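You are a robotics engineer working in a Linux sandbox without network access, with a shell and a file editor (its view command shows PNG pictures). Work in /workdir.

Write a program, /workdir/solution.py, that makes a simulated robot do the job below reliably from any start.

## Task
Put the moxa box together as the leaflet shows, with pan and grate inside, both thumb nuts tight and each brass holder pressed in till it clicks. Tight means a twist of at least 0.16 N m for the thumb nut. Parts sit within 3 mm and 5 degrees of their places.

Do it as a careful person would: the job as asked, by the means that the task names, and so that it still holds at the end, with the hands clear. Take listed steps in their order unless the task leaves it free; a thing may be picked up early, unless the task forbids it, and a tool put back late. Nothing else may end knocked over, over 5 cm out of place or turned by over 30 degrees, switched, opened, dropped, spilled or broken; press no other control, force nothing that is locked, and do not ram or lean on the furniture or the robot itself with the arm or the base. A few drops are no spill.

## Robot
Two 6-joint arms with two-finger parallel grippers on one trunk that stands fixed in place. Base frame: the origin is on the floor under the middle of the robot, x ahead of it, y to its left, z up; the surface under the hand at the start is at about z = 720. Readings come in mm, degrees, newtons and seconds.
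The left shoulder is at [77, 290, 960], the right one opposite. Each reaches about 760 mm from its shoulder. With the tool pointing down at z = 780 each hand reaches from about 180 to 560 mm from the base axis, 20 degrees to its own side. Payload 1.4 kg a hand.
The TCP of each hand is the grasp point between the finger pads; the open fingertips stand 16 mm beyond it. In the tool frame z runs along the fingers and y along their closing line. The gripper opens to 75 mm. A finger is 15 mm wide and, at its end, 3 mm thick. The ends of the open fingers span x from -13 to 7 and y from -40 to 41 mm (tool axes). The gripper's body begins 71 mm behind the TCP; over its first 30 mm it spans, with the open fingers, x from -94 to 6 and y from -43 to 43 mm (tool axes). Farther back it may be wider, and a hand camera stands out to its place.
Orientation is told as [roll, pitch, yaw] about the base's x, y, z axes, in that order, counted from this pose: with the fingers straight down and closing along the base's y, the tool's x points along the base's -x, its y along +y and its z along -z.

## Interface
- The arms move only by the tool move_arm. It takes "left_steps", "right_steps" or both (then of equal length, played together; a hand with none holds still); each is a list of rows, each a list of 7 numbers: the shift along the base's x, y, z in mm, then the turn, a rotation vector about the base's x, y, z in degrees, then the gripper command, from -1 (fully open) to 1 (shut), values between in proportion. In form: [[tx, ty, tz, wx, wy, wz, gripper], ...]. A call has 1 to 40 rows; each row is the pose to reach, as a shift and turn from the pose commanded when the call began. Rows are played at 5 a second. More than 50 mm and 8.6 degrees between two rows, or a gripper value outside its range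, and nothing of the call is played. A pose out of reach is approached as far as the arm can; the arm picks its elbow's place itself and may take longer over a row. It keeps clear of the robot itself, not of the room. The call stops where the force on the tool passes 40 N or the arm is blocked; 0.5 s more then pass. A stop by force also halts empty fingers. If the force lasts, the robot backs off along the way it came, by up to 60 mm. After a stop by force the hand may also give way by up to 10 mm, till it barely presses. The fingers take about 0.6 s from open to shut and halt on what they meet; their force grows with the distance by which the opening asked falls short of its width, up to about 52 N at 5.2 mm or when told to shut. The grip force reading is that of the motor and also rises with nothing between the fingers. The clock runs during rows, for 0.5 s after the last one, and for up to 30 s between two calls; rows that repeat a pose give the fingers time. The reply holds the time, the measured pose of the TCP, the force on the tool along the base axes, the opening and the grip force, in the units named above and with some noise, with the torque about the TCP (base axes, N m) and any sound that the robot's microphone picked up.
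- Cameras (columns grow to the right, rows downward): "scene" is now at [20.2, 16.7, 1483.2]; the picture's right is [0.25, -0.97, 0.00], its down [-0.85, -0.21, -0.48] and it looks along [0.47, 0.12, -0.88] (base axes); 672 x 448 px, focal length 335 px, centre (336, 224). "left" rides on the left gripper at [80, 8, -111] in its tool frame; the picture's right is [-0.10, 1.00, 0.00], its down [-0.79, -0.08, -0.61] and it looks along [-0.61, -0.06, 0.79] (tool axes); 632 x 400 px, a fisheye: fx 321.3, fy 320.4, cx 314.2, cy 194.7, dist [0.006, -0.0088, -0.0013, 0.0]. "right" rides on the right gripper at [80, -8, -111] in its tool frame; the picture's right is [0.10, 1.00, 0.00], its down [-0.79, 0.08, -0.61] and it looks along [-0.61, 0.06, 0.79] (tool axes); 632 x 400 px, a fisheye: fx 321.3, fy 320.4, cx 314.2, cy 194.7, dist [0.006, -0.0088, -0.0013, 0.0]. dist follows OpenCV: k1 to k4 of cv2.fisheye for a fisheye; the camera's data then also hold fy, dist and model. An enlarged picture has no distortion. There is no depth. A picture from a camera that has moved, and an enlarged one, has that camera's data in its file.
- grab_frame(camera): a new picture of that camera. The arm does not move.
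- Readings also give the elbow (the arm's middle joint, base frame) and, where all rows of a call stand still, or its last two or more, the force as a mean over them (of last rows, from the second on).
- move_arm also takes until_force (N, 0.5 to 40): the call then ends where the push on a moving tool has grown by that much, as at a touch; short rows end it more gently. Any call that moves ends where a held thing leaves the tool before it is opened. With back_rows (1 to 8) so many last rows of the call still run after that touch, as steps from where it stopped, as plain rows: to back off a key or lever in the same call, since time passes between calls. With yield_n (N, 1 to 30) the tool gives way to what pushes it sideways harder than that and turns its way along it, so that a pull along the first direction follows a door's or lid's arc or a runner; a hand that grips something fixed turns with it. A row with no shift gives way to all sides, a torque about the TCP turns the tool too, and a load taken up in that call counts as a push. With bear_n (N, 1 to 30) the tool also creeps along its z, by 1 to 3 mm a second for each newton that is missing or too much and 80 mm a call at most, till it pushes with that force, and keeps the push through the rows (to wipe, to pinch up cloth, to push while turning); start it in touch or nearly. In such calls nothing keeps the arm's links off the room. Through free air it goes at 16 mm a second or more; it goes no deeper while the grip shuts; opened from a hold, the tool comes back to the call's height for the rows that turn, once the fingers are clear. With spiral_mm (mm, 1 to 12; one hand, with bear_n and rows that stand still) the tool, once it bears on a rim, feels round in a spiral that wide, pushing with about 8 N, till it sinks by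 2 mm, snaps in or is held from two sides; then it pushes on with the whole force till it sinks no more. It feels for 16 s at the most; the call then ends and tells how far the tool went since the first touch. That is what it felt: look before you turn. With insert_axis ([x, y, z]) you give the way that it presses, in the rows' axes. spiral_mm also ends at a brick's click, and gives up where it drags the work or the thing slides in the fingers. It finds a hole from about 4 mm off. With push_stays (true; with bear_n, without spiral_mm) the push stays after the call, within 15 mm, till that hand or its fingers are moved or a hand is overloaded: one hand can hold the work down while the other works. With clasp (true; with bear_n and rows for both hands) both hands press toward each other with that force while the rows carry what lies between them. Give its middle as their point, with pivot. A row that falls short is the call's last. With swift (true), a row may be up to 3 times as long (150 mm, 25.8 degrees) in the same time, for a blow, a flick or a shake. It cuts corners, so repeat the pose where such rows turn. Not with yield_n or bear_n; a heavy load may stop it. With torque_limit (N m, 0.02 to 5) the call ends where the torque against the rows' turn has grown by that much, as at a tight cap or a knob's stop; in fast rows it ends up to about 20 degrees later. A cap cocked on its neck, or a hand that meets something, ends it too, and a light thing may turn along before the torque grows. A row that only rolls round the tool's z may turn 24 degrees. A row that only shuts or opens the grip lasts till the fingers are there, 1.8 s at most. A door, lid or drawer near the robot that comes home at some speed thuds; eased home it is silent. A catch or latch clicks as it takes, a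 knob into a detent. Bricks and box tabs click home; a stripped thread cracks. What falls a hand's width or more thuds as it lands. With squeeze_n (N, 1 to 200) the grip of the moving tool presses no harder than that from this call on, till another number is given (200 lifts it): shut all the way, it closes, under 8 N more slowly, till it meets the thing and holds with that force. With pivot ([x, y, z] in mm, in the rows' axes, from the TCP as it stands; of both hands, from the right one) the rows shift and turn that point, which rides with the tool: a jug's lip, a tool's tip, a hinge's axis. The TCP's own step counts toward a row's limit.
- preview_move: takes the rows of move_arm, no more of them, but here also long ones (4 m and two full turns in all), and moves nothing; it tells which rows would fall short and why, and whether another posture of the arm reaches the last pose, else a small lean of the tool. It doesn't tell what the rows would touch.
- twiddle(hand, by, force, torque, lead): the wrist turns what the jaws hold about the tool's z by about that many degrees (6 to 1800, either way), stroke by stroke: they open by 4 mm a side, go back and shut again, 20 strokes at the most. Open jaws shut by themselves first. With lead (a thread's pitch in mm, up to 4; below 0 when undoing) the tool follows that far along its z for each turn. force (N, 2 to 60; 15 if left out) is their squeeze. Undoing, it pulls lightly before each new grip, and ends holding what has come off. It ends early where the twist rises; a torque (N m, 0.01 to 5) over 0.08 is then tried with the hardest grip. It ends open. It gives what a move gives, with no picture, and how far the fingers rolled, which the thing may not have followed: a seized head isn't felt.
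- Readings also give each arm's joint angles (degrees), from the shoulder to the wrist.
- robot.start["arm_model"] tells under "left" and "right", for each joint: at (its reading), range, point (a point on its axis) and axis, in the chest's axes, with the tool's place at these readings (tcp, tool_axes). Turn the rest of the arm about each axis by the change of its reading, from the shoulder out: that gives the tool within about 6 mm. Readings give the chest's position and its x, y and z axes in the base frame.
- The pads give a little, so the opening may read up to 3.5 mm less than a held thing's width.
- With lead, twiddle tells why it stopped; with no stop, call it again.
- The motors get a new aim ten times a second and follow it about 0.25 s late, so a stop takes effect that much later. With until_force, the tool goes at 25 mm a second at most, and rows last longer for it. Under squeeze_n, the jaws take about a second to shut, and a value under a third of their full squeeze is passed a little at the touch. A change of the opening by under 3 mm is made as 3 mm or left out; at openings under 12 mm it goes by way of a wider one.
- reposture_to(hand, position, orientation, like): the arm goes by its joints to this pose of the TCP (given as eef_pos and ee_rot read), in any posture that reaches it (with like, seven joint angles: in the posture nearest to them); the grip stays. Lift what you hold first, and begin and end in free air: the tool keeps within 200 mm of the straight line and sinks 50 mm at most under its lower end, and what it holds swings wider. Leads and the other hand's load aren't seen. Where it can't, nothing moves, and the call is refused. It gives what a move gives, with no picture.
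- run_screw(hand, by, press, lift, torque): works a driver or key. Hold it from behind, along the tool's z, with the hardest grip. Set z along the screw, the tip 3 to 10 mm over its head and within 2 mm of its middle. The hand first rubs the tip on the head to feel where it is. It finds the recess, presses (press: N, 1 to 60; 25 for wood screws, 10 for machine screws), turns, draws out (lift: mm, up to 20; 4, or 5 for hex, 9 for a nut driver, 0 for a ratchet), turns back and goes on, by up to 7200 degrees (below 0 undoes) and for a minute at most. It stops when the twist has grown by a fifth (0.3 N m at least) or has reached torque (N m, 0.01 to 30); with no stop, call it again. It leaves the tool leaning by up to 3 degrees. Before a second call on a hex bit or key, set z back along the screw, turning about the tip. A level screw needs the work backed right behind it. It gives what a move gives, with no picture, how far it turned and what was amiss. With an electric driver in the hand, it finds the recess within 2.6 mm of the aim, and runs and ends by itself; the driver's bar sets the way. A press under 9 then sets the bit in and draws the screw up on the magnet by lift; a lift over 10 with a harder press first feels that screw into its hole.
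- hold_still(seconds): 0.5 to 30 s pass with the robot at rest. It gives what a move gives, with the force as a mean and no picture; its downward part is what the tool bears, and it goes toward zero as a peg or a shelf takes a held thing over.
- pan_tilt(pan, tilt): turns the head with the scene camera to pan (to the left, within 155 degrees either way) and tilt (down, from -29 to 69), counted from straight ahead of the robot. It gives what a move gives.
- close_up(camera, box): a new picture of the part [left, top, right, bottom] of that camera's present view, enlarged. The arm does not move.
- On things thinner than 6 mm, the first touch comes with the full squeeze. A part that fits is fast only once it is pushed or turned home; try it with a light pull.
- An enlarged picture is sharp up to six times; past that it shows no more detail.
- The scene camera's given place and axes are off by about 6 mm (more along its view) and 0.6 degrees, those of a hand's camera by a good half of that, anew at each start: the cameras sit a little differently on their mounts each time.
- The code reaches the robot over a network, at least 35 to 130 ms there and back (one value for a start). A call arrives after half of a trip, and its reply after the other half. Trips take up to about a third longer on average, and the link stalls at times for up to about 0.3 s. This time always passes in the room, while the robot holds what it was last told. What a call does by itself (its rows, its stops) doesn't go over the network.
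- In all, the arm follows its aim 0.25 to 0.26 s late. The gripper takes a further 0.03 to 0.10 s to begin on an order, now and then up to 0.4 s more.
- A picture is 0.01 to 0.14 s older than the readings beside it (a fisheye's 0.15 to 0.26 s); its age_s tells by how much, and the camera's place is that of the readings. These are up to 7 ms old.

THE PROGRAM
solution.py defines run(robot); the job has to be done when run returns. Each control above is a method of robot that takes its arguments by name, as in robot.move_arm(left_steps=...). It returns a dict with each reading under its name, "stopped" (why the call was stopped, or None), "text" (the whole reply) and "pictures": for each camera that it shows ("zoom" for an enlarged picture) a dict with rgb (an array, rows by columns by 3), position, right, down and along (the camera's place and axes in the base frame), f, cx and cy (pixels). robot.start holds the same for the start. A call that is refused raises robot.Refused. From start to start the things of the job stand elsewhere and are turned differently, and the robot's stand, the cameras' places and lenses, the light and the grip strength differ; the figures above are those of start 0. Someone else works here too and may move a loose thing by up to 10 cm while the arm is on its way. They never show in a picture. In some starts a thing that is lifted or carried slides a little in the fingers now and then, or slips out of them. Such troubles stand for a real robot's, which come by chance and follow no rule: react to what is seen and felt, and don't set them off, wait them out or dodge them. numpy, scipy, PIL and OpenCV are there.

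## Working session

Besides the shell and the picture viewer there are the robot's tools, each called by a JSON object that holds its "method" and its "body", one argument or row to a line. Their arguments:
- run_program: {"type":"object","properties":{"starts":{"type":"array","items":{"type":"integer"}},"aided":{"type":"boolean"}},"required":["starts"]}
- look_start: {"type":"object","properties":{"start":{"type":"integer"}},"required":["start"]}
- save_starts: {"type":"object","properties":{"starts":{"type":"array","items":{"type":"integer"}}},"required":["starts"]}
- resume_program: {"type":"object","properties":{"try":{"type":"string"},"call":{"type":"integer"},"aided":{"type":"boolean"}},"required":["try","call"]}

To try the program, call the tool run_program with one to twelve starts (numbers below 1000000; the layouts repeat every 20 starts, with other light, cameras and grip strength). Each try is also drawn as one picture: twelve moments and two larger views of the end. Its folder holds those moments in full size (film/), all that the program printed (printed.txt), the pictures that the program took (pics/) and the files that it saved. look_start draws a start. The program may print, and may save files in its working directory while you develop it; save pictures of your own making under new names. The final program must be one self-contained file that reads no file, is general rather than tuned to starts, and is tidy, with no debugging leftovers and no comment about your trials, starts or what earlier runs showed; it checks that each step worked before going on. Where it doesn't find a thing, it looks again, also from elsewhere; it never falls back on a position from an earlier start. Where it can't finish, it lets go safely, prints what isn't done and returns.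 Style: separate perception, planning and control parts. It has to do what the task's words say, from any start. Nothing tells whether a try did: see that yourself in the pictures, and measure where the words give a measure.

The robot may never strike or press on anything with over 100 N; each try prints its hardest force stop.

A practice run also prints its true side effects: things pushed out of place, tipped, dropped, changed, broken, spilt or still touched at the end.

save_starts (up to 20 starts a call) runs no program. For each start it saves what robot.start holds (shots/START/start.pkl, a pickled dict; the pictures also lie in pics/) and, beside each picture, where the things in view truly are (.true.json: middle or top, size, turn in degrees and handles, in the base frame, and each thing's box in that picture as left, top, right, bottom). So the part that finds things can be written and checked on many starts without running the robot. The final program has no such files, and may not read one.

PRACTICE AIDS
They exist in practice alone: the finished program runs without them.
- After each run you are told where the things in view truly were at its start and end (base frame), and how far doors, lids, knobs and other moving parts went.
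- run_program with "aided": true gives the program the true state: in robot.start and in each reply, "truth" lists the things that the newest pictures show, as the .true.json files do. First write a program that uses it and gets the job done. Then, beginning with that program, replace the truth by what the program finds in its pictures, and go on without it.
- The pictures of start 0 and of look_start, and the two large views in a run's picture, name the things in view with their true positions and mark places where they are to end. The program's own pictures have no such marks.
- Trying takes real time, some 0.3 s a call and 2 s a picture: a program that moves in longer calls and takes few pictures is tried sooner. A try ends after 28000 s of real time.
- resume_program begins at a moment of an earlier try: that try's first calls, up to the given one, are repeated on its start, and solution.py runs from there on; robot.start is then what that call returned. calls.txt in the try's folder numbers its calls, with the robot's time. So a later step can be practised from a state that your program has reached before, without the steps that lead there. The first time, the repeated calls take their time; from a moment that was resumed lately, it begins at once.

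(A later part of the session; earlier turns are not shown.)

```bash
cd /workdir; cat src/25_robot.py src/30_fit.py src/35_calibration.py
```

```text
# ======================================================================================
# The robot's own shape
# ======================================================================================

DOWN = np.diag([-1.0, 1.0, -1.0])       # the tool's axes when it points straight down
OPEN = 75.0

# A finger's outline as its camera sees it: x, distance from the pad, z (tool axes).
FINGER_OUTLINE = np.array([(7, 20, -43), (7, 7.8, -14), (7, 3, 13), (6.2, 2.4, 16), (5.2, 0.3, 16), (-4.4, 0, 14),
                           (-10.4, 0, 8), (-16.6, 0, 1), (-24.6, 0.5, -8), (-40.7, 1.6, -26)])
# A finger's sections: z, the x of its back, its thickness.
FINGER_SECTIONS = [(16, -4, 3), (12, -7, 3.5), (8, -11, 4), (3, -15, 5), (-3, -20, 6), (-10, -27, 7), (-18, -34, 10),
                   (-27, -43, 14), (-37, -58, 18), (-48, -88, 23), (-60, -88, 24), (-71, -88, 24)]


def aimed(azimuth, lean):
    """The tool's axes when it leans from straight down toward an azimuth, with its camera trailing."""
    return rot_z(azimuth) @ rot_y(-lean) @ DOWN


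def finger(points, width, side):
    return (np.asarray(points, float) + [0, width / 2, 0]) * [1, side, 1]


@functools.cache
def hand_balls(width):
    """Balls that cover the hand, with a margin that grows toward the wrist: centres (tool axes) and radii."""
    rings = []
    for z, back, thickness in FINGER_SECTIONS:
        xy = Rect(7 - back, thickness, (7 + back) / 2, thickness / 2).rim(3.0 + 0.15 * (16 - z))[0]
        xy = np.vstack([xy, [(x, y) for x in (7, back) for y in (0, thickness)]])
        rings += [(finger(raised(xy, z), width, side), np.full(len(xy), 0.06 * (16 - z))) for side in (-1, 1)]
    body = [(x, y, -86, 19) for x in range(-80, -7, 18) for y in (-32, -11, 11, 32)]
    camera = [(80, 0, -111, 24), *[(x, 0, -111, 9) for x in range(10, 70, 10)]]
    wrist = [(-44, 0, z, 46) for z in (-120, -145, -170)]
    rest = np.array(body + camera + wrist, float)
    return stacked([*rings, (rest[:, :3], rest[:, 3])])


class Linkage:
    """An arm as it is drawn. Its joints: swing, shoulder, elbow, wrist pitch, wrist yaw, roll."""
    LOW, HIGH = rad([[-148, -88, 2, -72, -88, -118], [148, 118, 165, 88, 88, 118]])
    STIFFNESS = np.array([80, 80, 80, 10, 10, 10]) * 1e3        # N mm to the radian
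    OFFSET, UPPER, FORE, WRIST, HAND = 20.0, 264.0, np.array([245.0, 0, 60]), 74.0, np.array([44, 0, 166.3])
    LOWER, KINK = norm(FORE), np.arctan2(FORE[2], FORE[0])
    FLANGE = rot_y(np.pi / 2)
    DECK = Prism(Rect(344, 900), 0, 851, BLACK)

    def __init__(self, side):
        self.outward = 1 if side == "left" else -1
        self.base = np.array([60.0, 300 * self.outward, 960])
        self.foot = Prism(Disc(125, *self.base[:2]), 0, 1020, BLACK)
        self.neighbour = None
        self.keep_off((230, -350 * self.outward))

    def keep_off(self, place):
        """Notes over which place the other hand waits."""
        self.neighbour = Prism(Disc(200, *place[:2]), 1010, 1400, BLACK)

    def frames(self, q):
        """A point on each joint's axis, the axes, and the tool's pose."""
        swing = rot_z(q[0])
        shoulder = self.base + swing[:, 0] * self.OFFSET
        elbow = shoulder + swing @ rot_y(q[1])[:, 2] * self.UPPER
        wrist = elbow + swing @ rot_y(q[1] + q[2] - np.pi / 2) @ self.FORE
        pitch = swing @ rot_y(q[1] + q[2] + q[3] - np.pi / 2)
        knuckle = wrist + pitch[:, 0] * self.WRIST
        R = pitch @ rot_z(q[4]) @ rot_x(q[5]) @ self.FLANGE
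        return (np.array([self.base, shoulder, elbow, wrist, knuckle, knuckle]),
                np.array([UP, swing[:, 1], swing[:, 1], swing[:, 1], pitch[:, 2], R[:, 2]]),
                pose(R, knuckle + R @ self.HAND))

    def tool(self, q):
        return self.frames(q)[2]

    def jacobian(self, q, point):
        """The step about a point on the tool that each joint makes."""
        points, axes, _ = self.frames(q)
        return np.r_[np.cross(axes, point - points).T, axes.T]

    def loads(self, q):
        """Roughly, the torque of the arm's own weight on the shoulder, elbow and wrist joints, in N m."""
        points, axes, T = self.frames(q)
        ends = np.vstack([points[1:], T[:3, 3]])
        middles, weights = (ends[1:] + ends[:-1]) / 2, np.array([13, 10, 4, 4, 8]) * 1e-3
        moments = np.array([weights[j:] @ (middles[j:] - points[j + 1]) for j in range(4)])
        return moments[:, 0] * axes[1:5, 1] - moments[:, 1] * axes[1:5, 0]

    def solve(self, T):
        """The joints for a tool pose, or None where it is out of reach."""
        R = T[:3, :3]
        p = T[:3, 3] - R @ self.HAND - self.base
        swing = heading(p)
        z = R[:, 2] @ rot_z(swing)
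        pitch, yaw = np.arctan2(-z[2], z[0]), np.arcsin(np.clip(z[1], -1, 1))
        rolled = (rot_z(swing) @ rot_y(pitch) @ rot_z(yaw)).T @ R @ self.FLANGE.T
        out, up = np.hypot(p[0], p[1]) - self.OFFSET - self.WRIST * np.cos(pitch), p[2] + self.WRIST * np.sin(pitch)
        cosine = (out ** 2 + up ** 2 - self.UPPER ** 2 - self.LOWER ** 2) / (2 * self.UPPER * self.LOWER)
        if abs(cosine) > 1:
            return None
        bend = np.arccos(cosine)
        shoulder = np.arctan2(out, up) - np.arctan2(self.LOWER * np.sin(bend), self.UPPER + self.LOWER * cosine)
        elbow = bend + self.KINK
        return np.array([swing, shoulder, elbow, wrap(pitch - shoulder - elbow + np.pi / 2), yaw,
                         np.arctan2(rolled[2, 1], rolled[1, 1])])

    def room(self, q):
        """How far the hand is from what the robot keeps it out of: its deck, the arm's foot, the other hand."""
        centres, radii = hand_balls(OPEN)
        points = apply(self.tool(q), centres[-34:])
        return min((solid.distance(points) - radii[-34:]).min() for solid in (self.DECK, self.foot, self.neighbour))

    def within_stops(self, q):
        return q.clip(self.LOW + rad(0.3), self.HIGH - rad(0.3))

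    def slack(self, q):
        """How far the joints are from the nearest stop, or the elbow from being nearly straight."""
        if q is None:
            return -np.pi
        return min((q - self.LOW).min(), (self.HIGH - q).min(), q[2] - self.KINK - rad(14))

# ======================================================================================
# Perception: pictures, and fitting solids to their edges
# ======================================================================================

TONES = np.array([[0.2, 1.2, 0.0], [0.2, -1.2, 0.8], [0.2, 0.0, -0.8]], np.float32)   # brightness, two hues


class View:
    """A picture with its lens, and the pose (right, down, along) that its camera is taken to have."""

    def __init__(self, picture):
        self.rgb = np.asarray(picture["rgb"], np.float32)
        self.size = np.array(self.rgb.shape[1::-1])
        self.focal = np.array([picture["f"], picture.get("fy", picture["f"])], float)
        self.centre = np.array([picture["cx"], picture["cy"]]) - 0.5
        self.fisheye = picture.get("model") == "fisheye"
        self.bend = np.r_[1.0, picture["dist"]][::-1] if self.fisheye else None
        axes = np.c_[picture["right"], picture["down"], picture["along"]]
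        self.given = pose(Rotation.from_matrix(axes).as_matrix(), picture["position"])
        self.pose = self.given
        self.hidden = np.zeros(self.rgb.shape[:2], np.uint8)
        self.tones = cv2.GaussianBlur(self.rgb @ TONES, (0, 0), 0.7)

    @property
    def eye(self):
        return self.pose[:3, 3]

    def project(self, points):
        p = (np.asarray(points, float) - self.eye) @ self.pose[:3, :3]
        if not self.fisheye:
            return self.centre + self.focal * p[..., :2] / np.maximum(p[..., 2:], 1.0)
        off_axis = np.arctan2(norm(p[..., :2], axis=-1, keepdims=True), p[..., 2:]).clip(0, 1.5)
        return self.centre + self.focal * unit(p[..., :2]) * off_axis * np.polyval(self.bend, off_axis ** 2)

    def across(self, points, along):
        """The direction in the picture that is square to each edge."""
        return unit(self.project(points + 0.1 * along) - self.project(points))[:, ::-1] * [1, -1]

    def rays(self, pixels):
        p = (np.asarray(pixels, float) - self.centre) / self.focal
        if not self.fisheye:
            return unit(np.concatenate([p, np.ones_like(p[..., :1])], -1)) @ self.pose[:3, :3].T
        bent = off_axis = norm(p, axis=-1, keepdims=True)
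        for _ in range(3):
            off_axis = bent / np.polyval(self.bend, off_axis ** 2)
        return np.concatenate([unit(p) * np.sin(off_axis), np.cos(off_axis)], -1) @ self.pose[:3, :3].T

    def on_level(self, pixels, z):
        """Where the rays of these pixels meet a level plane."""
        rays = self.rays(pixels)
        return self.eye + rays * (z - self.eye[2]) / np.minimum(rays[..., 2:], -1e-3)

    def scale(self, point):
        """Pixels to a millimetre at a point."""
        return self.focal[0] / norm(point - self.eye)

    def shows(self, pixels, border=3):
        inside = np.all((pixels >= border) & (pixels < self.size - 1 - border), axis=-1)
        column, row = np.moveaxis(np.clip(np.rint(pixels), 0, self.size - 1).astype(int), -1, 0)
        return inside & (self.hidden[row, column] == 0)

    def hide(self, points):
        """Marks the outline round these points as covered by the robot."""
        pixels = self.project(points).clip(-5000, 5000).astype(np.int32)
        cv2.fillConvexPoly(self.hidden, cv2.convexHull(pixels), 1)

    def sample(self, image, pixels):
        flat = pixels.astype(np.float32).reshape(len(pixels), -1, 2)
        values = cv2.remap(image, flat, None, cv2.INTER_LINEAR, borderMode=cv2.BORDER_REPLICATE)
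        return values.reshape(*pixels.shape[:-1], *image.shape[2:])


def expected_edges(view, bodies, others, spacing=7.0):
    """The edges that some bodies should show in a view: points, directions, steps in tone, gloss, trust."""
    found = [(np.zeros((0, 3)), np.zeros((0, 3)))]
    for body in bodies:
        eye = apply(inv(body.pose), view.eye)
        step = min(spacing / view.scale(body.middle), body.shape.reach / 6)
        found += [(apply(body.pose, points), along @ body.pose[:3, :3].T) for solid in body.shape.solids
                  if solid.sharp for points, along in solid.edges(eye, step)]
    points, along = stacked(found)
    pixels, across = view.project(points), view.across(points, along)
    keep = np.flatnonzero(view.shows(pixels + 2 * across) & view.shows(pixels - 2 * across))
    if not len(keep):
        return points[keep], along[keep], np.zeros((0, 3)), np.zeros(0), np.zeros(0)
    everything = [*bodies, *others]
    depth = cast(everything, view.eye, unit(points[keep] - view.eye), len(bodies))[0]
    keep = keep[depth > norm(points[keep] - view.eye, axis=1) - 0.7]
    beside = view.rays(np.vstack([pixels[keep] + s * across[keep] for s in (-1.3, 1.3)]))
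    _, looks, index = cast(everything, view.eye, beside, len(bodies))
    looks, index = looks.reshape(2, -1, 4), index.reshape(2, -1)
    contrast, gloss = (looks[1] - looks[0])[:, :3] @ TONES, looks[..., 3].max(0)
    clear = (norm(contrast, axis=1) > 9) | ((gloss > 0) & (index[0] != index[1]))
    clear &= index.min(0) >= 0
    faint = (looks[..., 3].min(0) > 0) | (looks[..., :3].max((0, 2)) < 70) & bodies[0].shape.round
    trust = np.where(faint & (index[0] == index[1]), 0.2, 1.0)
    return points[keep[clear]], along[keep[clear]], contrast[clear], gloss[clear], trust[clear]


class Edges:
    """Expected edges, and the steps in a picture that lie within some pixels of each."""

    def __init__(self, view, search, points, along, contrast, gloss=0.0, trust=1.0):
        self.view, self.points, self.trust = view, points, trust * np.ones(len(points))
        self.pixels, self.across = view.project(points), view.across(points, along)
        self.offsets = self.strengths = np.zeros((0, 1))
        if len(points):
            self.find(contrast, gloss, search)

    def __len__(self):
        return len(self.points)

    def find(self, contrast, gloss, search):
        """Notes, across each edge, the few steps in the picture that are most like the one expected."""
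        s = np.arange(-search - 1.5, search + 1.6, 0.5)
        path = self.pixels[:, None] + s[:, None] * self.across[:, None]
        along = self.across[:, None, ::-1] * [-1, 1]
        tones = sum(self.view.sample(self.view.tones, path + t * along) for t in (-1.2, 0, 1.2)) / 3
        steps, s = tones[:, 4:] - tones[:, :-4], s[2:-2]
        size = norm(steps, axis=2)
        likeness = np.einsum("nsk,nk->ns", steps, unit(contrast)) / np.maximum(size, 1e-6)
        likeness = np.maximum(likeness, np.reshape(gloss, (-1, 1)))
        before, here, after = size[:, :-2], size[:, 1:-1], size[:, 2:]
        peak = (here >= before) & (here > after) & self.view.shows(path[:, 3:-3], 2)
        wanted = np.clip(np.minimum(0.3 * norm(contrast, axis=1, keepdims=True), 0.16 * tones[:, 3:-3, 0]), 6, 20)
        strength = peak * np.clip((here - 2) / wanted, 0, 1) ** 2 * np.clip((likeness[:, 1:-1] - 0.2) / 0.5, 0, 1)
        place = s[1:-1] + 0.25 * (after - before) / np.maximum(2 * here - before - after, 1e-6)
        best = np.argsort(-strength * (1 + here / 100), axis=1)[:, :5]
        self.offsets = np.take_along_axis(place, best, 1).clip(-999, 999)
        self.strengths = np.take_along_axis(strength, best, 1)

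    def slopes(self, about):
        """How each edge moves across itself, in pixels, with a step of its body about a point."""
        by_shift = np.stack([((self.view.project(self.points + 0.1 * e) - self.pixels) * self.across).sum(1) * 10
                             for e in np.eye(3)], 1)
        return np.c_[by_shift, np.cross(self.points - about, by_shift)]

    def pull(self, moves, blur):
        """For edges moved by so much: how far off the picture's steps lie, and how much each counts."""
        gaps = self.offsets - moves[:, None]
        weights = self.strengths * np.exp(-0.5 * (gaps / blur) ** 2)
        total = weights.sum(1)
        return (weights * gaps).sum(1) / np.maximum(total, 1e-9), self.trust * total / (total + 0.15)

    def match(self, moves, blur):
        """For edges moved by so much: how well the picture bears each out, from 0 to 1."""
        gaps = (self.offsets.T.astype(np.float32) - moves.T[..., None, :].astype(np.float32)) / blur
        return (self.strengths.T * np.exp(-0.5 * gaps ** 2)).max(-2).T


def spreads(shift, turn):
    """The covariance of a step with these spreads, in mm and degrees, along the base's axes."""
    return np.diag(np.r_[np.ones(3) * shift, np.ones(3) * rad(turn)] ** 2)


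def first_step(edge_sets, slopes, doubt, so_far, reach):
    """The best of a grid of steps along the two directions in which doubt moves the edges most."""
    root = np.linalg.cholesky(doubt)
    _, sizes, ways = np.linalg.svd(np.vstack(slopes) @ root, full_matrices=False)
    ways = (root @ ways[:2].T) / sizes[:2] * np.sqrt(sum(map(len, slopes)) / 2)
    ticks = np.linspace(-reach, reach, 2 * min(int(reach / 1.5), 10) + 1)
    steps = ways @ np.reshape(np.meshgrid(ticks, ticks), (2, -1))
    blur = max(1.3, reach / 10)
    score = sum(e.trust @ e.match(J @ steps, blur) for e, J in zip(edge_sets, slopes))
    whole = steps + so_far[:, None]
    score = score / sum(e.trust.sum() for e in edge_sets) - 0.008 * (whole * np.linalg.solve(doubt, whole)).sum(0)
    return steps[:, score.argmax()]


def solve_step(edge_sets, about, doubt, so_far, reach):
    """The step that brings edges onto their pictures, and the information that the pictures hold on it."""
    edge_sets = [e for e in edge_sets if len(e)]
    slopes = [e.slopes(about) for e in edge_sets]
    step, prior = np.zeros(6), inv(doubt)
    if reach > 4 and sum(map(len, slopes)) > 6:
        step = first_step(edge_sets, slopes, doubt, so_far, reach)
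    for width in np.geomspace(max(1.5, reach / 4), max(0.9, reach / 12), 10):
        information, gradient = np.zeros((6, 6)), np.zeros(6)
        for edges, J in zip(edge_sets, slopes):
            gaps, weights = edges.pull(J @ step, width)
            weights = weights / (0.35 * width) ** 2 / (1 + weights.sum() / 40)
            information += J.T @ (J * weights[:, None])
            gradient += J.T @ (weights * gaps)
        step += np.linalg.solve(information + prior, gradient - prior @ (step + so_far))
    return step, information


@dataclass
class Fit:
    pose: np.ndarray
    information: np.ndarray     # on a step about the point that the fit turned round
    match: float                # the share of the expected edges that the pictures show
    count: float


def mean_match(edge_sets, step, about, blur):
    count = sum(e.trust.sum() for e in edge_sets)
    return sum(e.trust @ e.match(e.slopes(about) @ step, blur) for e in edge_sets if len(e)) / max(count, 1), count


def fit_body(views, body, others, doubt, search, rounds=3):
    """Fits a body's pose to views; doubt is the covariance of its pose, search how far to look in mm."""
    T, about = body.pose, body.middle
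    scale = max(view.scale(about) for view in views)
    for reach in np.geomspace(max(search * scale, 3.0), 3.0, rounds):
        edge_sets = [Edges(view, reach, *expected_edges(view, [body.at(T)], others)) for view in views]
        step, information = solve_step(edge_sets, about, doubt, step_between(body.pose, T, about), reach)
        T = moved(T, step, about)
    return Fit(T, information, *mean_match(edge_sets, step, about, max(1.0, 0.4 * scale)))


def fit_camera(views, expected, doubt, about):
    """Fits the common pose of views to the edges that are expected in each; doubt is its covariance."""
    first = views[0].pose
    search = 3 * np.sqrt(np.trace(doubt[3:, 3:]) / 3 + np.trace(doubt[:3, :3]) / 3 / norm(about - first[:3, 3]) ** 2)
    search = min(search, 0.14) * max(view.focal[0] for view in views)
    for reach in np.geomspace(max(search, 4.0), 3.0, 2 + int(search > 8) + int(search > 25)):
        edge_sets = [Edges(view, reach, *expected(view)) for view in views]
        step, information = solve_step(edge_sets, about, doubt, step_between(views[0].pose, first, about), reach)
        for view in views:
            view.pose = inv(moved(np.eye(4), step, about)) @ view.pose
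    return Fit(views[0].pose, information, *mean_match(edge_sets, step, about, 1.0))


# ======================================================================================
# Perception: where the hands and the cameras truly are
# ======================================================================================

class Calibration:
    """A Kalman filter for what lies between an arm's readings and the true poses of its tool and camera."""
    OFFSETS, SAG, BASE, MOUNT, REST = slice(0, 6), slice(6, 10), slice(10, 16), slice(16, 22), slice(22, 28)
    SPREADS = np.r_[rad([2.2] * 6 + [0.3] * 4), 8, 8, 6, rad([0.7, 0.7, 0.1]), 4, 3, 5, rad([0.3] * 3),
                    0.6, 0.6, 0.6, rad([0.2] * 3)]

    def __init__(self, linkage, mount):
        self.linkage, self.drawn_mount = linkage, mount
        self.state, self.covariance = np.zeros(len(self.SPREADS)), np.diag(self.SPREADS ** 2)
        self.last, self.unbase = None, np.eye(4)

    def bend(self, q, x):
        return x[self.OFFSETS] + np.r_[0, x[self.SAG] * self.linkage.loads(q), 0]

    def tool(self, q, x=None):
        x = self.state if x is None else x
        T = moved(self.linkage.tool(q + self.bend(q, x)), x[self.BASE], self.linkage.base)
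        return moved(T, x[self.REST], T[:3, 3])

    def mount(self, x=None):
        return moved(self.drawn_mount, (self.state if x is None else x)[self.MOUNT], self.drawn_mount[:3, 3])

    def joints(self, T):
        """The readings at which the tool truly has a pose, or None where it is out of reach."""
        x = self.state
        q = self.linkage.solve(self.unbase @ moved(T, -x[self.REST], T[:3, 3]))
        return None if q is None else q - self.bend(q - self.bend(q, x), x)

    def rough_joints(self, T):
        """The same to about a degree, but quicker."""
        q = self.linkage.solve(self.unbase @ T)
        return None if q is None else q - self.state[self.OFFSETS]

    def arrive(self, q):
        """What the model leaves unexplained holds only near the posture where it was seen."""
        kept = 0.0 if self.last is None else 0.95 * np.exp(-norm(q - self.last) / 0.8)
        self.last = q
        self.state[self.REST] *= kept
        self.covariance[self.REST] *= kept
        self.covariance[:, self.REST] *= kept
        self.covariance[self.REST, self.REST] += np.diag((1 - kept ** 2) * self.SPREADS[self.REST] ** 2)

    def learn(self, views, camera_of, expected, about, slack=1.0):
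        """Fits the views' pose to the expected edges; camera_of gives that pose for a state."""
        prior = camera_of(self.state)
        H = np.column_stack([step_between(prior, camera_of(self.state + nudge), about)
                             for nudge in np.diag(self.SPREADS / 100)]) / (self.SPREADS / 100)
        doubt = H @ self.covariance @ H.T + spreads(0.15, 0.04) * slack ** 2
        for view in views:
            view.pose = prior
        fit = fit_camera(views, expected, doubt, about)
        if fit.match < 0.5 or fit.count < 40:
            for view in views:
                view.pose = prior
            return False
        gain = self.covariance @ H.T @ inv(doubt)
        self.state = self.state + gain @ step_between(prior, fit.pose, about)
        self.covariance = self.covariance - gain @ (doubt - inv(fit.information + inv(doubt))) @ gain.T
        self.unbase = inv(moved(np.eye(4), self.state[self.BASE], self.linkage.base))
        return True


class Camera:
    """Takes pictures, and gives each its true pose and the outline of what the robot covers."""

    def __init__(self, robot, name):
        self.robot, self.name = robot, name

    def frame(self):
        return self.placed(View(self.robot.grab_frame(camera=self.name)["pictures"][self.name]))

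    def enlarge(self, whole, middle, size):
        size = np.minimum(size, whole.size)
        corner = np.clip(middle - size / 2, 0, whole.size - size)
        box = [int(v) for v in np.r_[corner, corner + size]]
        return self.placed(View(self.robot.close_up(camera=self.name, box=box)["pictures"]["zoom"]))

    def zoom(self, whole, points, most):
        """An enlarged picture, at most so many times, that holds these points."""
        pixels = whole.project(points)
        form = np.full(2, whole.size[0]) if whole.fisheye else whole.size
        share = max(1 / most, 1.25 * (np.ptp(pixels, axis=0) / form).max())
        return self.enlarge(whole, (pixels.min(0) + pixels.max(0)) / 2, form * min(share, (whole.size / form).min()))


class HandCamera(Camera):
    def __init__(self, robot, arm):
        super().__init__(robot, arm.side)
        self.arm, self.model = arm, arm.model

    def placed(self, view):
        T, width = self.arm.tool, self.arm.width
        view.pose = T @ self.model.mount()
        view.hidden[:] = 0
        tip, root = FINGER_OUTLINE[1:], [*FINGER_OUTLINE[[0, 1, 8, 9]], (7, 25, -52), (7, 25, -71), (-88, 25, -48),
                                         (-60, 0, -48), (7, 0, -71)]
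        for points, side in itertools.product((tip, root), (-1, 1)):
            view.hide(apply(T, np.vstack([finger(points + np.array(margin), width, side)
                                          for margin in ((0.3, 0.4, 0.4), (0, -0.4, 0))])))
        view.hide(apply(T, list(itertools.product((-94, 8), (-60, -20, 20, 60), (-57, -101)))))
        if view.fisheye:
            rows, columns = np.indices(view.hidden.shape)
            view.hidden[np.hypot(columns - view.centre[0], rows - view.centre[1]) > 1.04 * view.focal[0]] = 1
        return view

    def learn_mount(self, whole):
        """Finds how the camera sits on the hand, from the outlines of the empty fingers."""
        outlines = [finger(FINGER_OUTLINE, self.arm.width, side)[::side] for side in (-1, 1)]
        view = self.zoom(whole, apply(self.arm.tool, np.vstack(outlines)), 3)
        view.hidden[:] = 0
        points, along = stacked(line(a, b, 1.2) for outline in outlines for a, b in zip(outline, outline[1:]))

        def expected(view):
            shown = view.shows(view.project(points))
            return points[shown], along[shown], np.tile([-50.0, 0, 0], (shown.sum(), 1))

        return self.model.learn([view], self.model.mount, expected, np.zeros(3))

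    def learn_pose(self, views, scene, held=None):
        """Finds where the hand truly is, from the things in the views that stay put."""
        q = self.arm.joints
        self.model.arrive(q)
        landmarks = scene.fixtures + [part for part in scene.seated if part.shape is LID]
        others = scene.bodies(*landmarks) + ([held] if held else [])
        found = any(self.model.learn(views, lambda x: self.model.tool(q, x) @ self.model.mount(x),
                                     lambda view: expected_edges(view, landmarks, others, 9.0),
                                     self.arm.tool[:3, 3], slack) for slack in (1, 25))
        for view in views:
            self.placed(view)
        return found


class HeadCamera(Camera):
    def __init__(self, robot, arms):
        super().__init__(robot, "scene")
        self.arms, self.error = arms, np.eye(4)

    def placed(self, view):
        view.pose = view.given @ self.error
        view.hidden[:] = 0
        ball = unit(np.array([p for p in itertools.product((-1, 0, 1), repeat=3) if any(p)], float))
        for arm in self.arms:
            joints = arm.linkage.frames(arm.joints)[0]
            for a, b in zip(joints[:4], joints[1:]):
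                view.hide(np.vstack([a + 60 * ball, b + 60 * ball]))
            centres, radii = hand_balls(OPEN)
            view.hide(np.vstack(apply(arm.tool, centres[::2])[:, None] + (radii[::2, None, None] + 14) * ball))
        return view

    def tiles(self, whole, points):
        """Enlarged pictures that together hold these points."""
        pixels, size = whole.project(points).clip(0, whole.size), whole.size / 3
        low, high = pixels.min(0) + size / 2, pixels.max(0) - size / 2
        columns, rows = (np.linspace(a, b, 1 + int(np.ceil(max(b - a, 0) / (s - 4)))) for a, b, s in zip(low, high, size))
        return [self.enlarge(whole, np.array(middle), size) for middle in itertools.product(columns, rows)]

    def learn_pose(self, scene):
        """Ties the camera to the scene's fixtures."""
        whole = self.frame()
        views = [whole, *self.tiles(whole, scene.fixtures[0].skin)]
        others = scene.bodies(*scene.fixtures)
        for chosen, doubt in (([whole], spreads(8, 1)), (views[1:], spreads(3, 0.5))):
            fit = fit_camera(chosen, lambda view: expected_edges(view, scene.fixtures, others, 9.0), doubt,
                             scene.box.middle)
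            self.error = inv(whole.given) @ fit.pose
            for view in views:
                self.placed(view)
        return fit.match > 0.45
```

```bash
cd /workdir; cat src/40_survey.py src/45_inspect.py
```

```text
# ======================================================================================
# Perception: finding the board and the loose parts
# ======================================================================================

TABLE_HEIGHT = 720.0
WORK_AREA = np.array([[-275.0, -600], [290, 560]])      # corners on the table, from the board's middle
CELL = 2.5


def balanced(rgb, seen):
    """Colours with the light's cast taken out; walls and table are nearly grey."""
    shown = rgb[seen]
    bright = shown[(shown.min(1) > np.percentile(shown.min(1), 60)) & (shown.max(1) < 252)]
    return rgb / np.median(bright / bright[:, 1:2], axis=0) if len(bright) > 100 else rgb


def find_board(view):
    """The rough pose of the green work board, or None."""
    r, g, b = np.moveaxis(balanced(cv2.blur(view.rgb, (3, 3)), view.hidden == 0), -1, 0)
    green = (g - (r + b) / 2 > 0.06 * g) & (g > r) & (g > 45) & (view.hidden == 0)
    green = cv2.morphologyEx(green.astype(np.uint8), cv2.MORPH_OPEN, np.ones((3, 3)))
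    count, labels, stats, _ = cv2.connectedComponentsWithStats(green)
    large = [k for k in range(1, count) if stats[k, cv2.CC_STAT_AREA] > 400]
    if not large:
        return None
    points = view.on_level(np.argwhere(np.isin(labels, large))[:, ::-1], TABLE_HEIGHT + 14)
    middle, size, angle = cv2.minAreaRect(points[:, :2].astype(np.float32))
    if abs(min(size) - 320) > 40 or abs(max(size) - 860) > 70:
        return None
    return pose(rot_z(wrap(rad(angle if size[0] < size[1] else angle + 90), np.pi)), (*middle, TABLE_HEIGHT))


class Chart:
    """What pictures from one eye show of the work area, laid out flat."""

    def __init__(self, views, scene):
        xs, ys = (np.arange(a, b, CELL) for a, b in WORK_AREA.T)
        self.points = apply(scene.pose, np.stack(np.broadcast_arrays(xs[None], ys[:, None], 16.0), -1))
        self.eye, self.yaw = views[0].eye, heading(scene.pose[:, 0])
        rgb, self.seen = np.zeros(self.points.shape, np.float32), np.zeros(self.points.shape[:2], bool)
        for view in views:
            pixels = view.project(self.points)
            shown = view.shows(pixels, 1)
            rgb[shown] = view.sample(cv2.blur(view.rgb, (2, 2)), pixels + 0.5)[shown]
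            self.seen |= shown
        self.rgb = balanced(rgb, self.seen).astype(np.float32) if self.seen.any() else rgb

    def cue(self, shape):
        """From 0 to 1, how much each cell has the colour that marks a shape."""
        r, g, b = np.moveaxis(self.rgb + 6, -1, 0)
        bright, warm = self.rgb.max(2) + 6, (r - b) / r
        around = cv2.morphologyEx(bright, cv2.MORPH_CLOSE, np.ones((21, 21)))
        cue = {PAN: lambda: np.minimum((0.3 - warm) * 8, (0.09 - (2 * g - r - b) / (2 * g)) * 25),
               GRATE: lambda: (0.6 - bright / np.median(bright[self.seen])) * 5,
               LID: lambda: (warm - 0.2) * 8,
               NUT: lambda: np.minimum((0.7 - bright / around) * 4, (0.45 - warm) * 6),
               HOLDER: lambda: (warm - 0.5) * 4,
               STICK: lambda: ((g - r) / g - 0.2) * 6}[shape]()
        return np.clip(cue, 0, 1) * self.seen

    def peaks(self, score, least, apart):
        """The cells, best first, that beat all others within so many mm."""
        size = int(2 * apart / CELL) | 1
        cells = np.argwhere((score > least) & (score >= cv2.dilate(score, np.ones((size, size)))))
        return sorted(map(tuple, cells), key=lambda cell: -score[cell])

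    def spots(self, shape):
        """Where small parts of a shape may be, best first; each with no known heading."""
        blur = {STICK: 3, NUT: 8, HOLDER: 11}[shape] / CELL
        score = cv2.GaussianBlur(self.cue(shape).astype(np.float32), (0, 0), blur)
        return [(self.points[cell], None) for cell in self.peaks(score, 0.3 if shape is NUT else 0.15, 12)]

    def rectangles(self, shape):
        """Where a plate may be, and its heading, best first."""
        tones = self.rgb @ TONES
        dx, dy = (cv2.Sobel(tones, cv2.CV_32F, *order) / 4 for order in ((1, 0), (0, 1)))
        xx, xy, yy = ((a * b).sum(2) for a, b in ((dx, dx), (dx, dy), (dy, dy)))
        inner = cv2.erode(self.seen.astype(np.uint8), np.ones((3, 3)))
        half, cue = shape.solids[0].outline.half / CELL, self.cue(shape).astype(np.float32)
        grid = np.stack(np.meshgrid(*[np.arange(-50, 51)] * 2), -1)
        yaws, scores = rad(np.arange(0, 180, 6)), []
        for yaw in yaws:
            local, score = grid @ rot_z(yaw)[:2, :2], 1.0
            for k, (c, s) in enumerate(rot_z(yaw)[:2, :2].T):
                square = np.sqrt(np.maximum(c * c * xx + 2 * c * s * xy + s * s * yy, 0))
                steps = np.clip((square - 0.7 * np.sqrt(xx + yy)) / 4, 0, 1).astype(np.float32) * inner
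                steps = cv2.dilate(steps, np.ones((3, 3)))
                for sign in (-1, 1):
                    side = (abs(local[..., k] - sign * half[k]) < 0.8) & (abs(local[..., 1 - k]) < half[1 - k])
                    score = score * (0.1 + cv2.filter2D(steps, -1, side / side.sum()))
            inside = np.all(abs(local) < half, axis=-1)
            scores.append(np.abs(score) ** 0.25 * (0.3 + 0.7 * cv2.filter2D(cue, -1, inside / inside.sum())))
        best, turn = np.max(scores, 0), np.argmax(scores, 0)
        return [(self.points[cell], self.yaw + yaws[turn[cell]]) for cell in self.peaks(best, 0.3, 25)]


def postures(shape, yaw):
    """The ways in which a part may have come to rest."""
    if shape in PLATES:
        return [rot_z(yaw)]
    tilts = {NUT: {0: 1, 45: 8, 90: 12}, HOLDER: {0: 1, 180: 1, 81: 14}, STICK: {90: 24}}[shape]
    return [rot_z(2 * np.pi * k / n) @ rot_y(rad(tilt)) for tilt, n in tilts.items() for k in range(n)]


def rested(scene, body, *but):
    """The body let down on what is under it; a plate may tip over an edge."""
    if body.shape not in PLATES:
        under = scene.heights(body.middle + raised(Disc(8).rim(9)[0], 0), *but).max()
        return body.at(shifted(body.pose, UP * (under - body.skin[:, 2].min())))
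    half = body.shape.solids[0].outline.half - 3
    local = raised(np.array(list(itertools.product(*np.linspace(-half, half, 13).T))), 0)
    under = scene.heights(apply(body.pose, local), *but)
    plane = linprog([0, 0, 1], -np.c_[local[:, :2], np.ones(len(local))], -under, bounds=(None, None)).x
    R = body.pose[:3, :3] @ rot_between(UP, unit(np.r_[-plane[:2], 1]))
    return body.at(pose(R, (*body.pose[:2, 3], plane[2])))


def levelled(body):
    """A plate laid flat, with its heading kept; other parts stay as they are."""
    return body.at(pose(rot_z(heading(body.pose[:, 0])), body.pose[:3, 3])) if body.shape in PLATES else body


def mark_of(shape):
    """The point in a shape that its colour marks."""
    return UP * {STICK: 18}.get(shape, shape.solids[0].high / 2 if shape in PLATES else shape.height / 2)


def guesses(scene, shape, eye, point, yaw, *but):
    """The resting poses of a part whose mark lies on the ray from the eye through a point."""
    mark, ray, found = mark_of(shape), unit(point - eye), []
    first_hit = eye[2] + ray[2] * min(cast(scene.bodies(*but), eye, ray[None])[0][0], norm(point - eye) + 50)
    for R, level in itertools.product(postures(shape, yaw), {round(first_hit), TABLE_HEIGHT, TABLE_HEIGHT + 14}):
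        level -= (shape.skin @ R[2] - mark @ R[2]).min()
        for _ in range(2):
            at = eye + ray * (level - eye[2]) / ray[2]
            body = rested(scene, Body(shape, pose(R, at - R @ mark)), *but)
            level = apply(body.pose, mark)[2]
        steady = not 0.5 < body.tilt < 1 or np.ptp(scene.heights(body.middle + raised(Disc(40).rim(9)[0], 0), *but)) > 5
        if abs(level - at[2]) < 3 and steady and not any(np.allclose(body.pose, b.pose, atol=0.2) for b in found):
            found.append(body)
    return [body for body in found if shape in PLATES or scene.has_room(body, *but)]


def resting_doubt(body, shift):
    """The covariance of the pose of a part that was seen to rest somewhere."""
    if body.shape in PLATES:
        return spreads([shift, shift, 0.3], [0.3 + (body.tilt > 0.03)] * 2 + [4])
    standing = abs(body.axis[2]) > 0.995
    return spreads([shift, shift, 0.3 if standing else 0.8], 0.5 if standing else [4, 4, 12])


def merit(fit):
    """How well a fit shows a part; most parts stand upright."""
    return fit.match * min(1, fit.count / 36) + 0.06 * (fit.pose[2, 2] > 0.995)


def identify(scene, views, bodies, *but):
    """The guess that fits the views best, with its match."""
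    others = scene.bodies(*but)

    def tried(body, search, rounds):
        fit = fit_body(views, body, others, resting_doubt(body, 0.7 * search), search, rounds)
        return merit(fit), body.at(fit.pose)

    rough = sorted((tried(body, 9, 2) for body in bodies), key=lambda pair: -pair[0])
    return max((tried(rested(scene, levelled(body), *but), 3, 2) for _, body in rough[:4]), key=lambda pair: pair[0])


def in_stands(scene, camera, whole):
    """Notes the sticks that stand in their stands."""
    for stand in scene.stands:
        stick = Body(STICK, stand.pose)
        if scene.missing(STICK) and all(body.distance(stick.middle) > 3 for body in scene.loose):
            fit = fit_body([camera.zoom(whole, stick.skin, 6)], stick, scene.bodies(), spreads([1, 1, 0.5], 2), 4)
            if fit.match > 0.4 and fit.count > 15:
                scene.note(stick.at(fit.pose), fit.match)


def sightings(scene, camera, whole, chart, shape):
    """What may be a part of this shape, with its match, in the order of promise."""
    marks = chart.rectangles(shape) if shape in PLATES else chart.spots(shape)
    for point, yaw in sorted(marks, key=lambda mark: on_wood(scene, chart.eye, mark[0])):
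        bodies = [] if explained(scene, shape, chart.eye, point) else guesses(scene, shape, chart.eye, point, yaw)
        if bodies:
            view = camera.zoom(whole, np.vstack([body.skin for body in bodies]), 3 if whole.fisheye else 6)
            match, body = identify(scene, [view], bodies)
            yield match * (0.55 if on_wood(scene, chart.eye, point) else 1), body


def search(scene, camera, whole, views):
    """Looks in the views for all parts whose place isn't known, and notes those that it finds."""
    in_stands(scene, camera, whole)
    wanted = [shape for shape in (LID, GRATE, PAN, HOLDER, NUT, STICK) if scene.missing(shape)]
    chart = Chart(views, scene) if wanted else None
    for shape in wanted:
        doubtful = []
        for match, body in sightings(scene, camera, whole, chart, shape):
            if match < SURE or not scene.note(body, match):
                doubtful.append((match, body))
            if not scene.missing(shape) or len(doubtful) > 5:
                break
        for match, body in sorted(doubtful, key=lambda pair: -pair[0]):
            if match > 0.3:
                scene.note(body, match)


def known_round(scene, eye, point, diameter):
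    """The finishes and shapes of the known things that the eye should see round a point."""
    bodies = scene.bodies()
    _, looks, index = cast(bodies, eye, unit(point + raised(Disc(diameter).rim(9)[0], 0) - eye))
    return looks, [bodies[k].shape for k in index if k >= 0]


def explained(scene, shape, eye, point):
    """Whether a thing that is known already accounts for what shows at a point."""
    looks, shapes = known_round(scene, eye, point, 8)
    return (np.sum(looks[:, :3].max(1) < 120) if shape is NUT else shapes.count(shape)) > len(looks) / 2


def on_wood(scene, eye, point):
    """Whether wood is known to be at a point; its colour and its holes can pass for small parts."""
    looks, shapes = known_round(scene, eye, point, 30)
    return sum(shape in (BOX, LID) for shape in shapes) > len(looks) / 2


def still_there(scene, views, body, least):
    """Whether the views bear a body out, or don't show its place."""
    fit = fit_body(views, body, scene.bodies(body), spreads(1, 1.5), 3, 2)
    return fit.match > least or fit.count < 8


def survey(scene, head):
    """Brings the list of loose parts up to date with the head's camera."""
    whole = head.frame()
    corners = apply(scene.pose, list(itertools.product(*WORK_AREA.T, [0])))
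    views = head.tiles(whole, corners)
    scene.loose = {body: match for body, match in scene.loose.items()
                   if match > SURE and still_there(scene, views, body, 0.25 if match == CONFIRMED else 0.4)}
    search(scene, head, whole, views)


# ======================================================================================
# Perception: a close look with a hand's camera
# ======================================================================================

def close_views(camera, whole, *bodies):
    """The view that shows some bodies best: an enlarged one where they are small enough."""
    points = np.vstack([body.skin for body in bodies])
    fits = np.ptp(whole.project(points), axis=0).max() < 0.6 * whole.size[1]
    return [camera.zoom(whole, points, 3)] if fits else [whole]


def find_again(scene, camera, whole, body):
    """A loose part as it shows from close by, or None where it isn't about where it was."""
    views, others = close_views(camera, whole, body), scene.bodies(body)

    def fitted(guess):
        shaky = 5 if guess.shape in PLATES and guess.tilt > 0.03 else 0.3
        return fit_body(views, guess, others, resting_doubt(guess, 3) + spreads([0, 0, 0.8], [shaky, shaky, 0]), 5)

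    fits = [fitted(body)]
    if not scene.stand_of(body):
        fits.append(fitted(identify(scene, views, [body], body)[1]))
        rivals = [] if body.shape in PLATES else guesses(scene, body.shape, whole.eye,
                                                         apply(body.pose, mark_of(body.shape)), None, body)
        fits += [fitted(identify(scene, views, rivals, body)[1])] if rivals else []
    fit = max(zip((0.02, 0.04, 0), fits), key=lambda pair: pair[0] + merit(pair[1]))[1]
    return body.at(fit.pose) if fit.match > 0.35 and fit.count > 20 else None


def see_seated(scene, camera, whole, seat):
    """The part in or at a seat as it shows, or None."""
    body = scene.goal(seat, seat.proud)
    fit = fit_body(close_views(camera, whole, body), body, scene.bodies(seat.part), spreads([1, 1, 3], 1.5), 6)
    return body.at(fit.pose) if fit.match > 0.4 and fit.count > 15 else None


def see_held(scene, camera, views, slip):
    """The part in a hand as it shows, or None; it may have slid by about so many mm and degrees."""
    arm = camera.arm
    part, R = arm.load, arm.tool[:3, :3]
    pads = np.eye(6)
    pads[:3, :3] = pads[3:, 3:] = R
    pads[:3, 3:] = np.cross(R.T, part.middle - apply(arm.tool, (0, 0, 9))).T
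    doubt = pads @ spreads([slip, 0.4, slip], [0.7, 2 * slip, 0.7]) @ pads.T
    doubt[3:, 3:] += np.outer(part.axis, part.axis) * rad(slip) ** 2
    fit = fit_body(views, part, scene.bodies(), doubt, 2.5 * slip + 0.03 * part.shape.radius, 4)
    return part.at(fit.pose) if fit.match > 0.4 and fit.count > 12 else None
```

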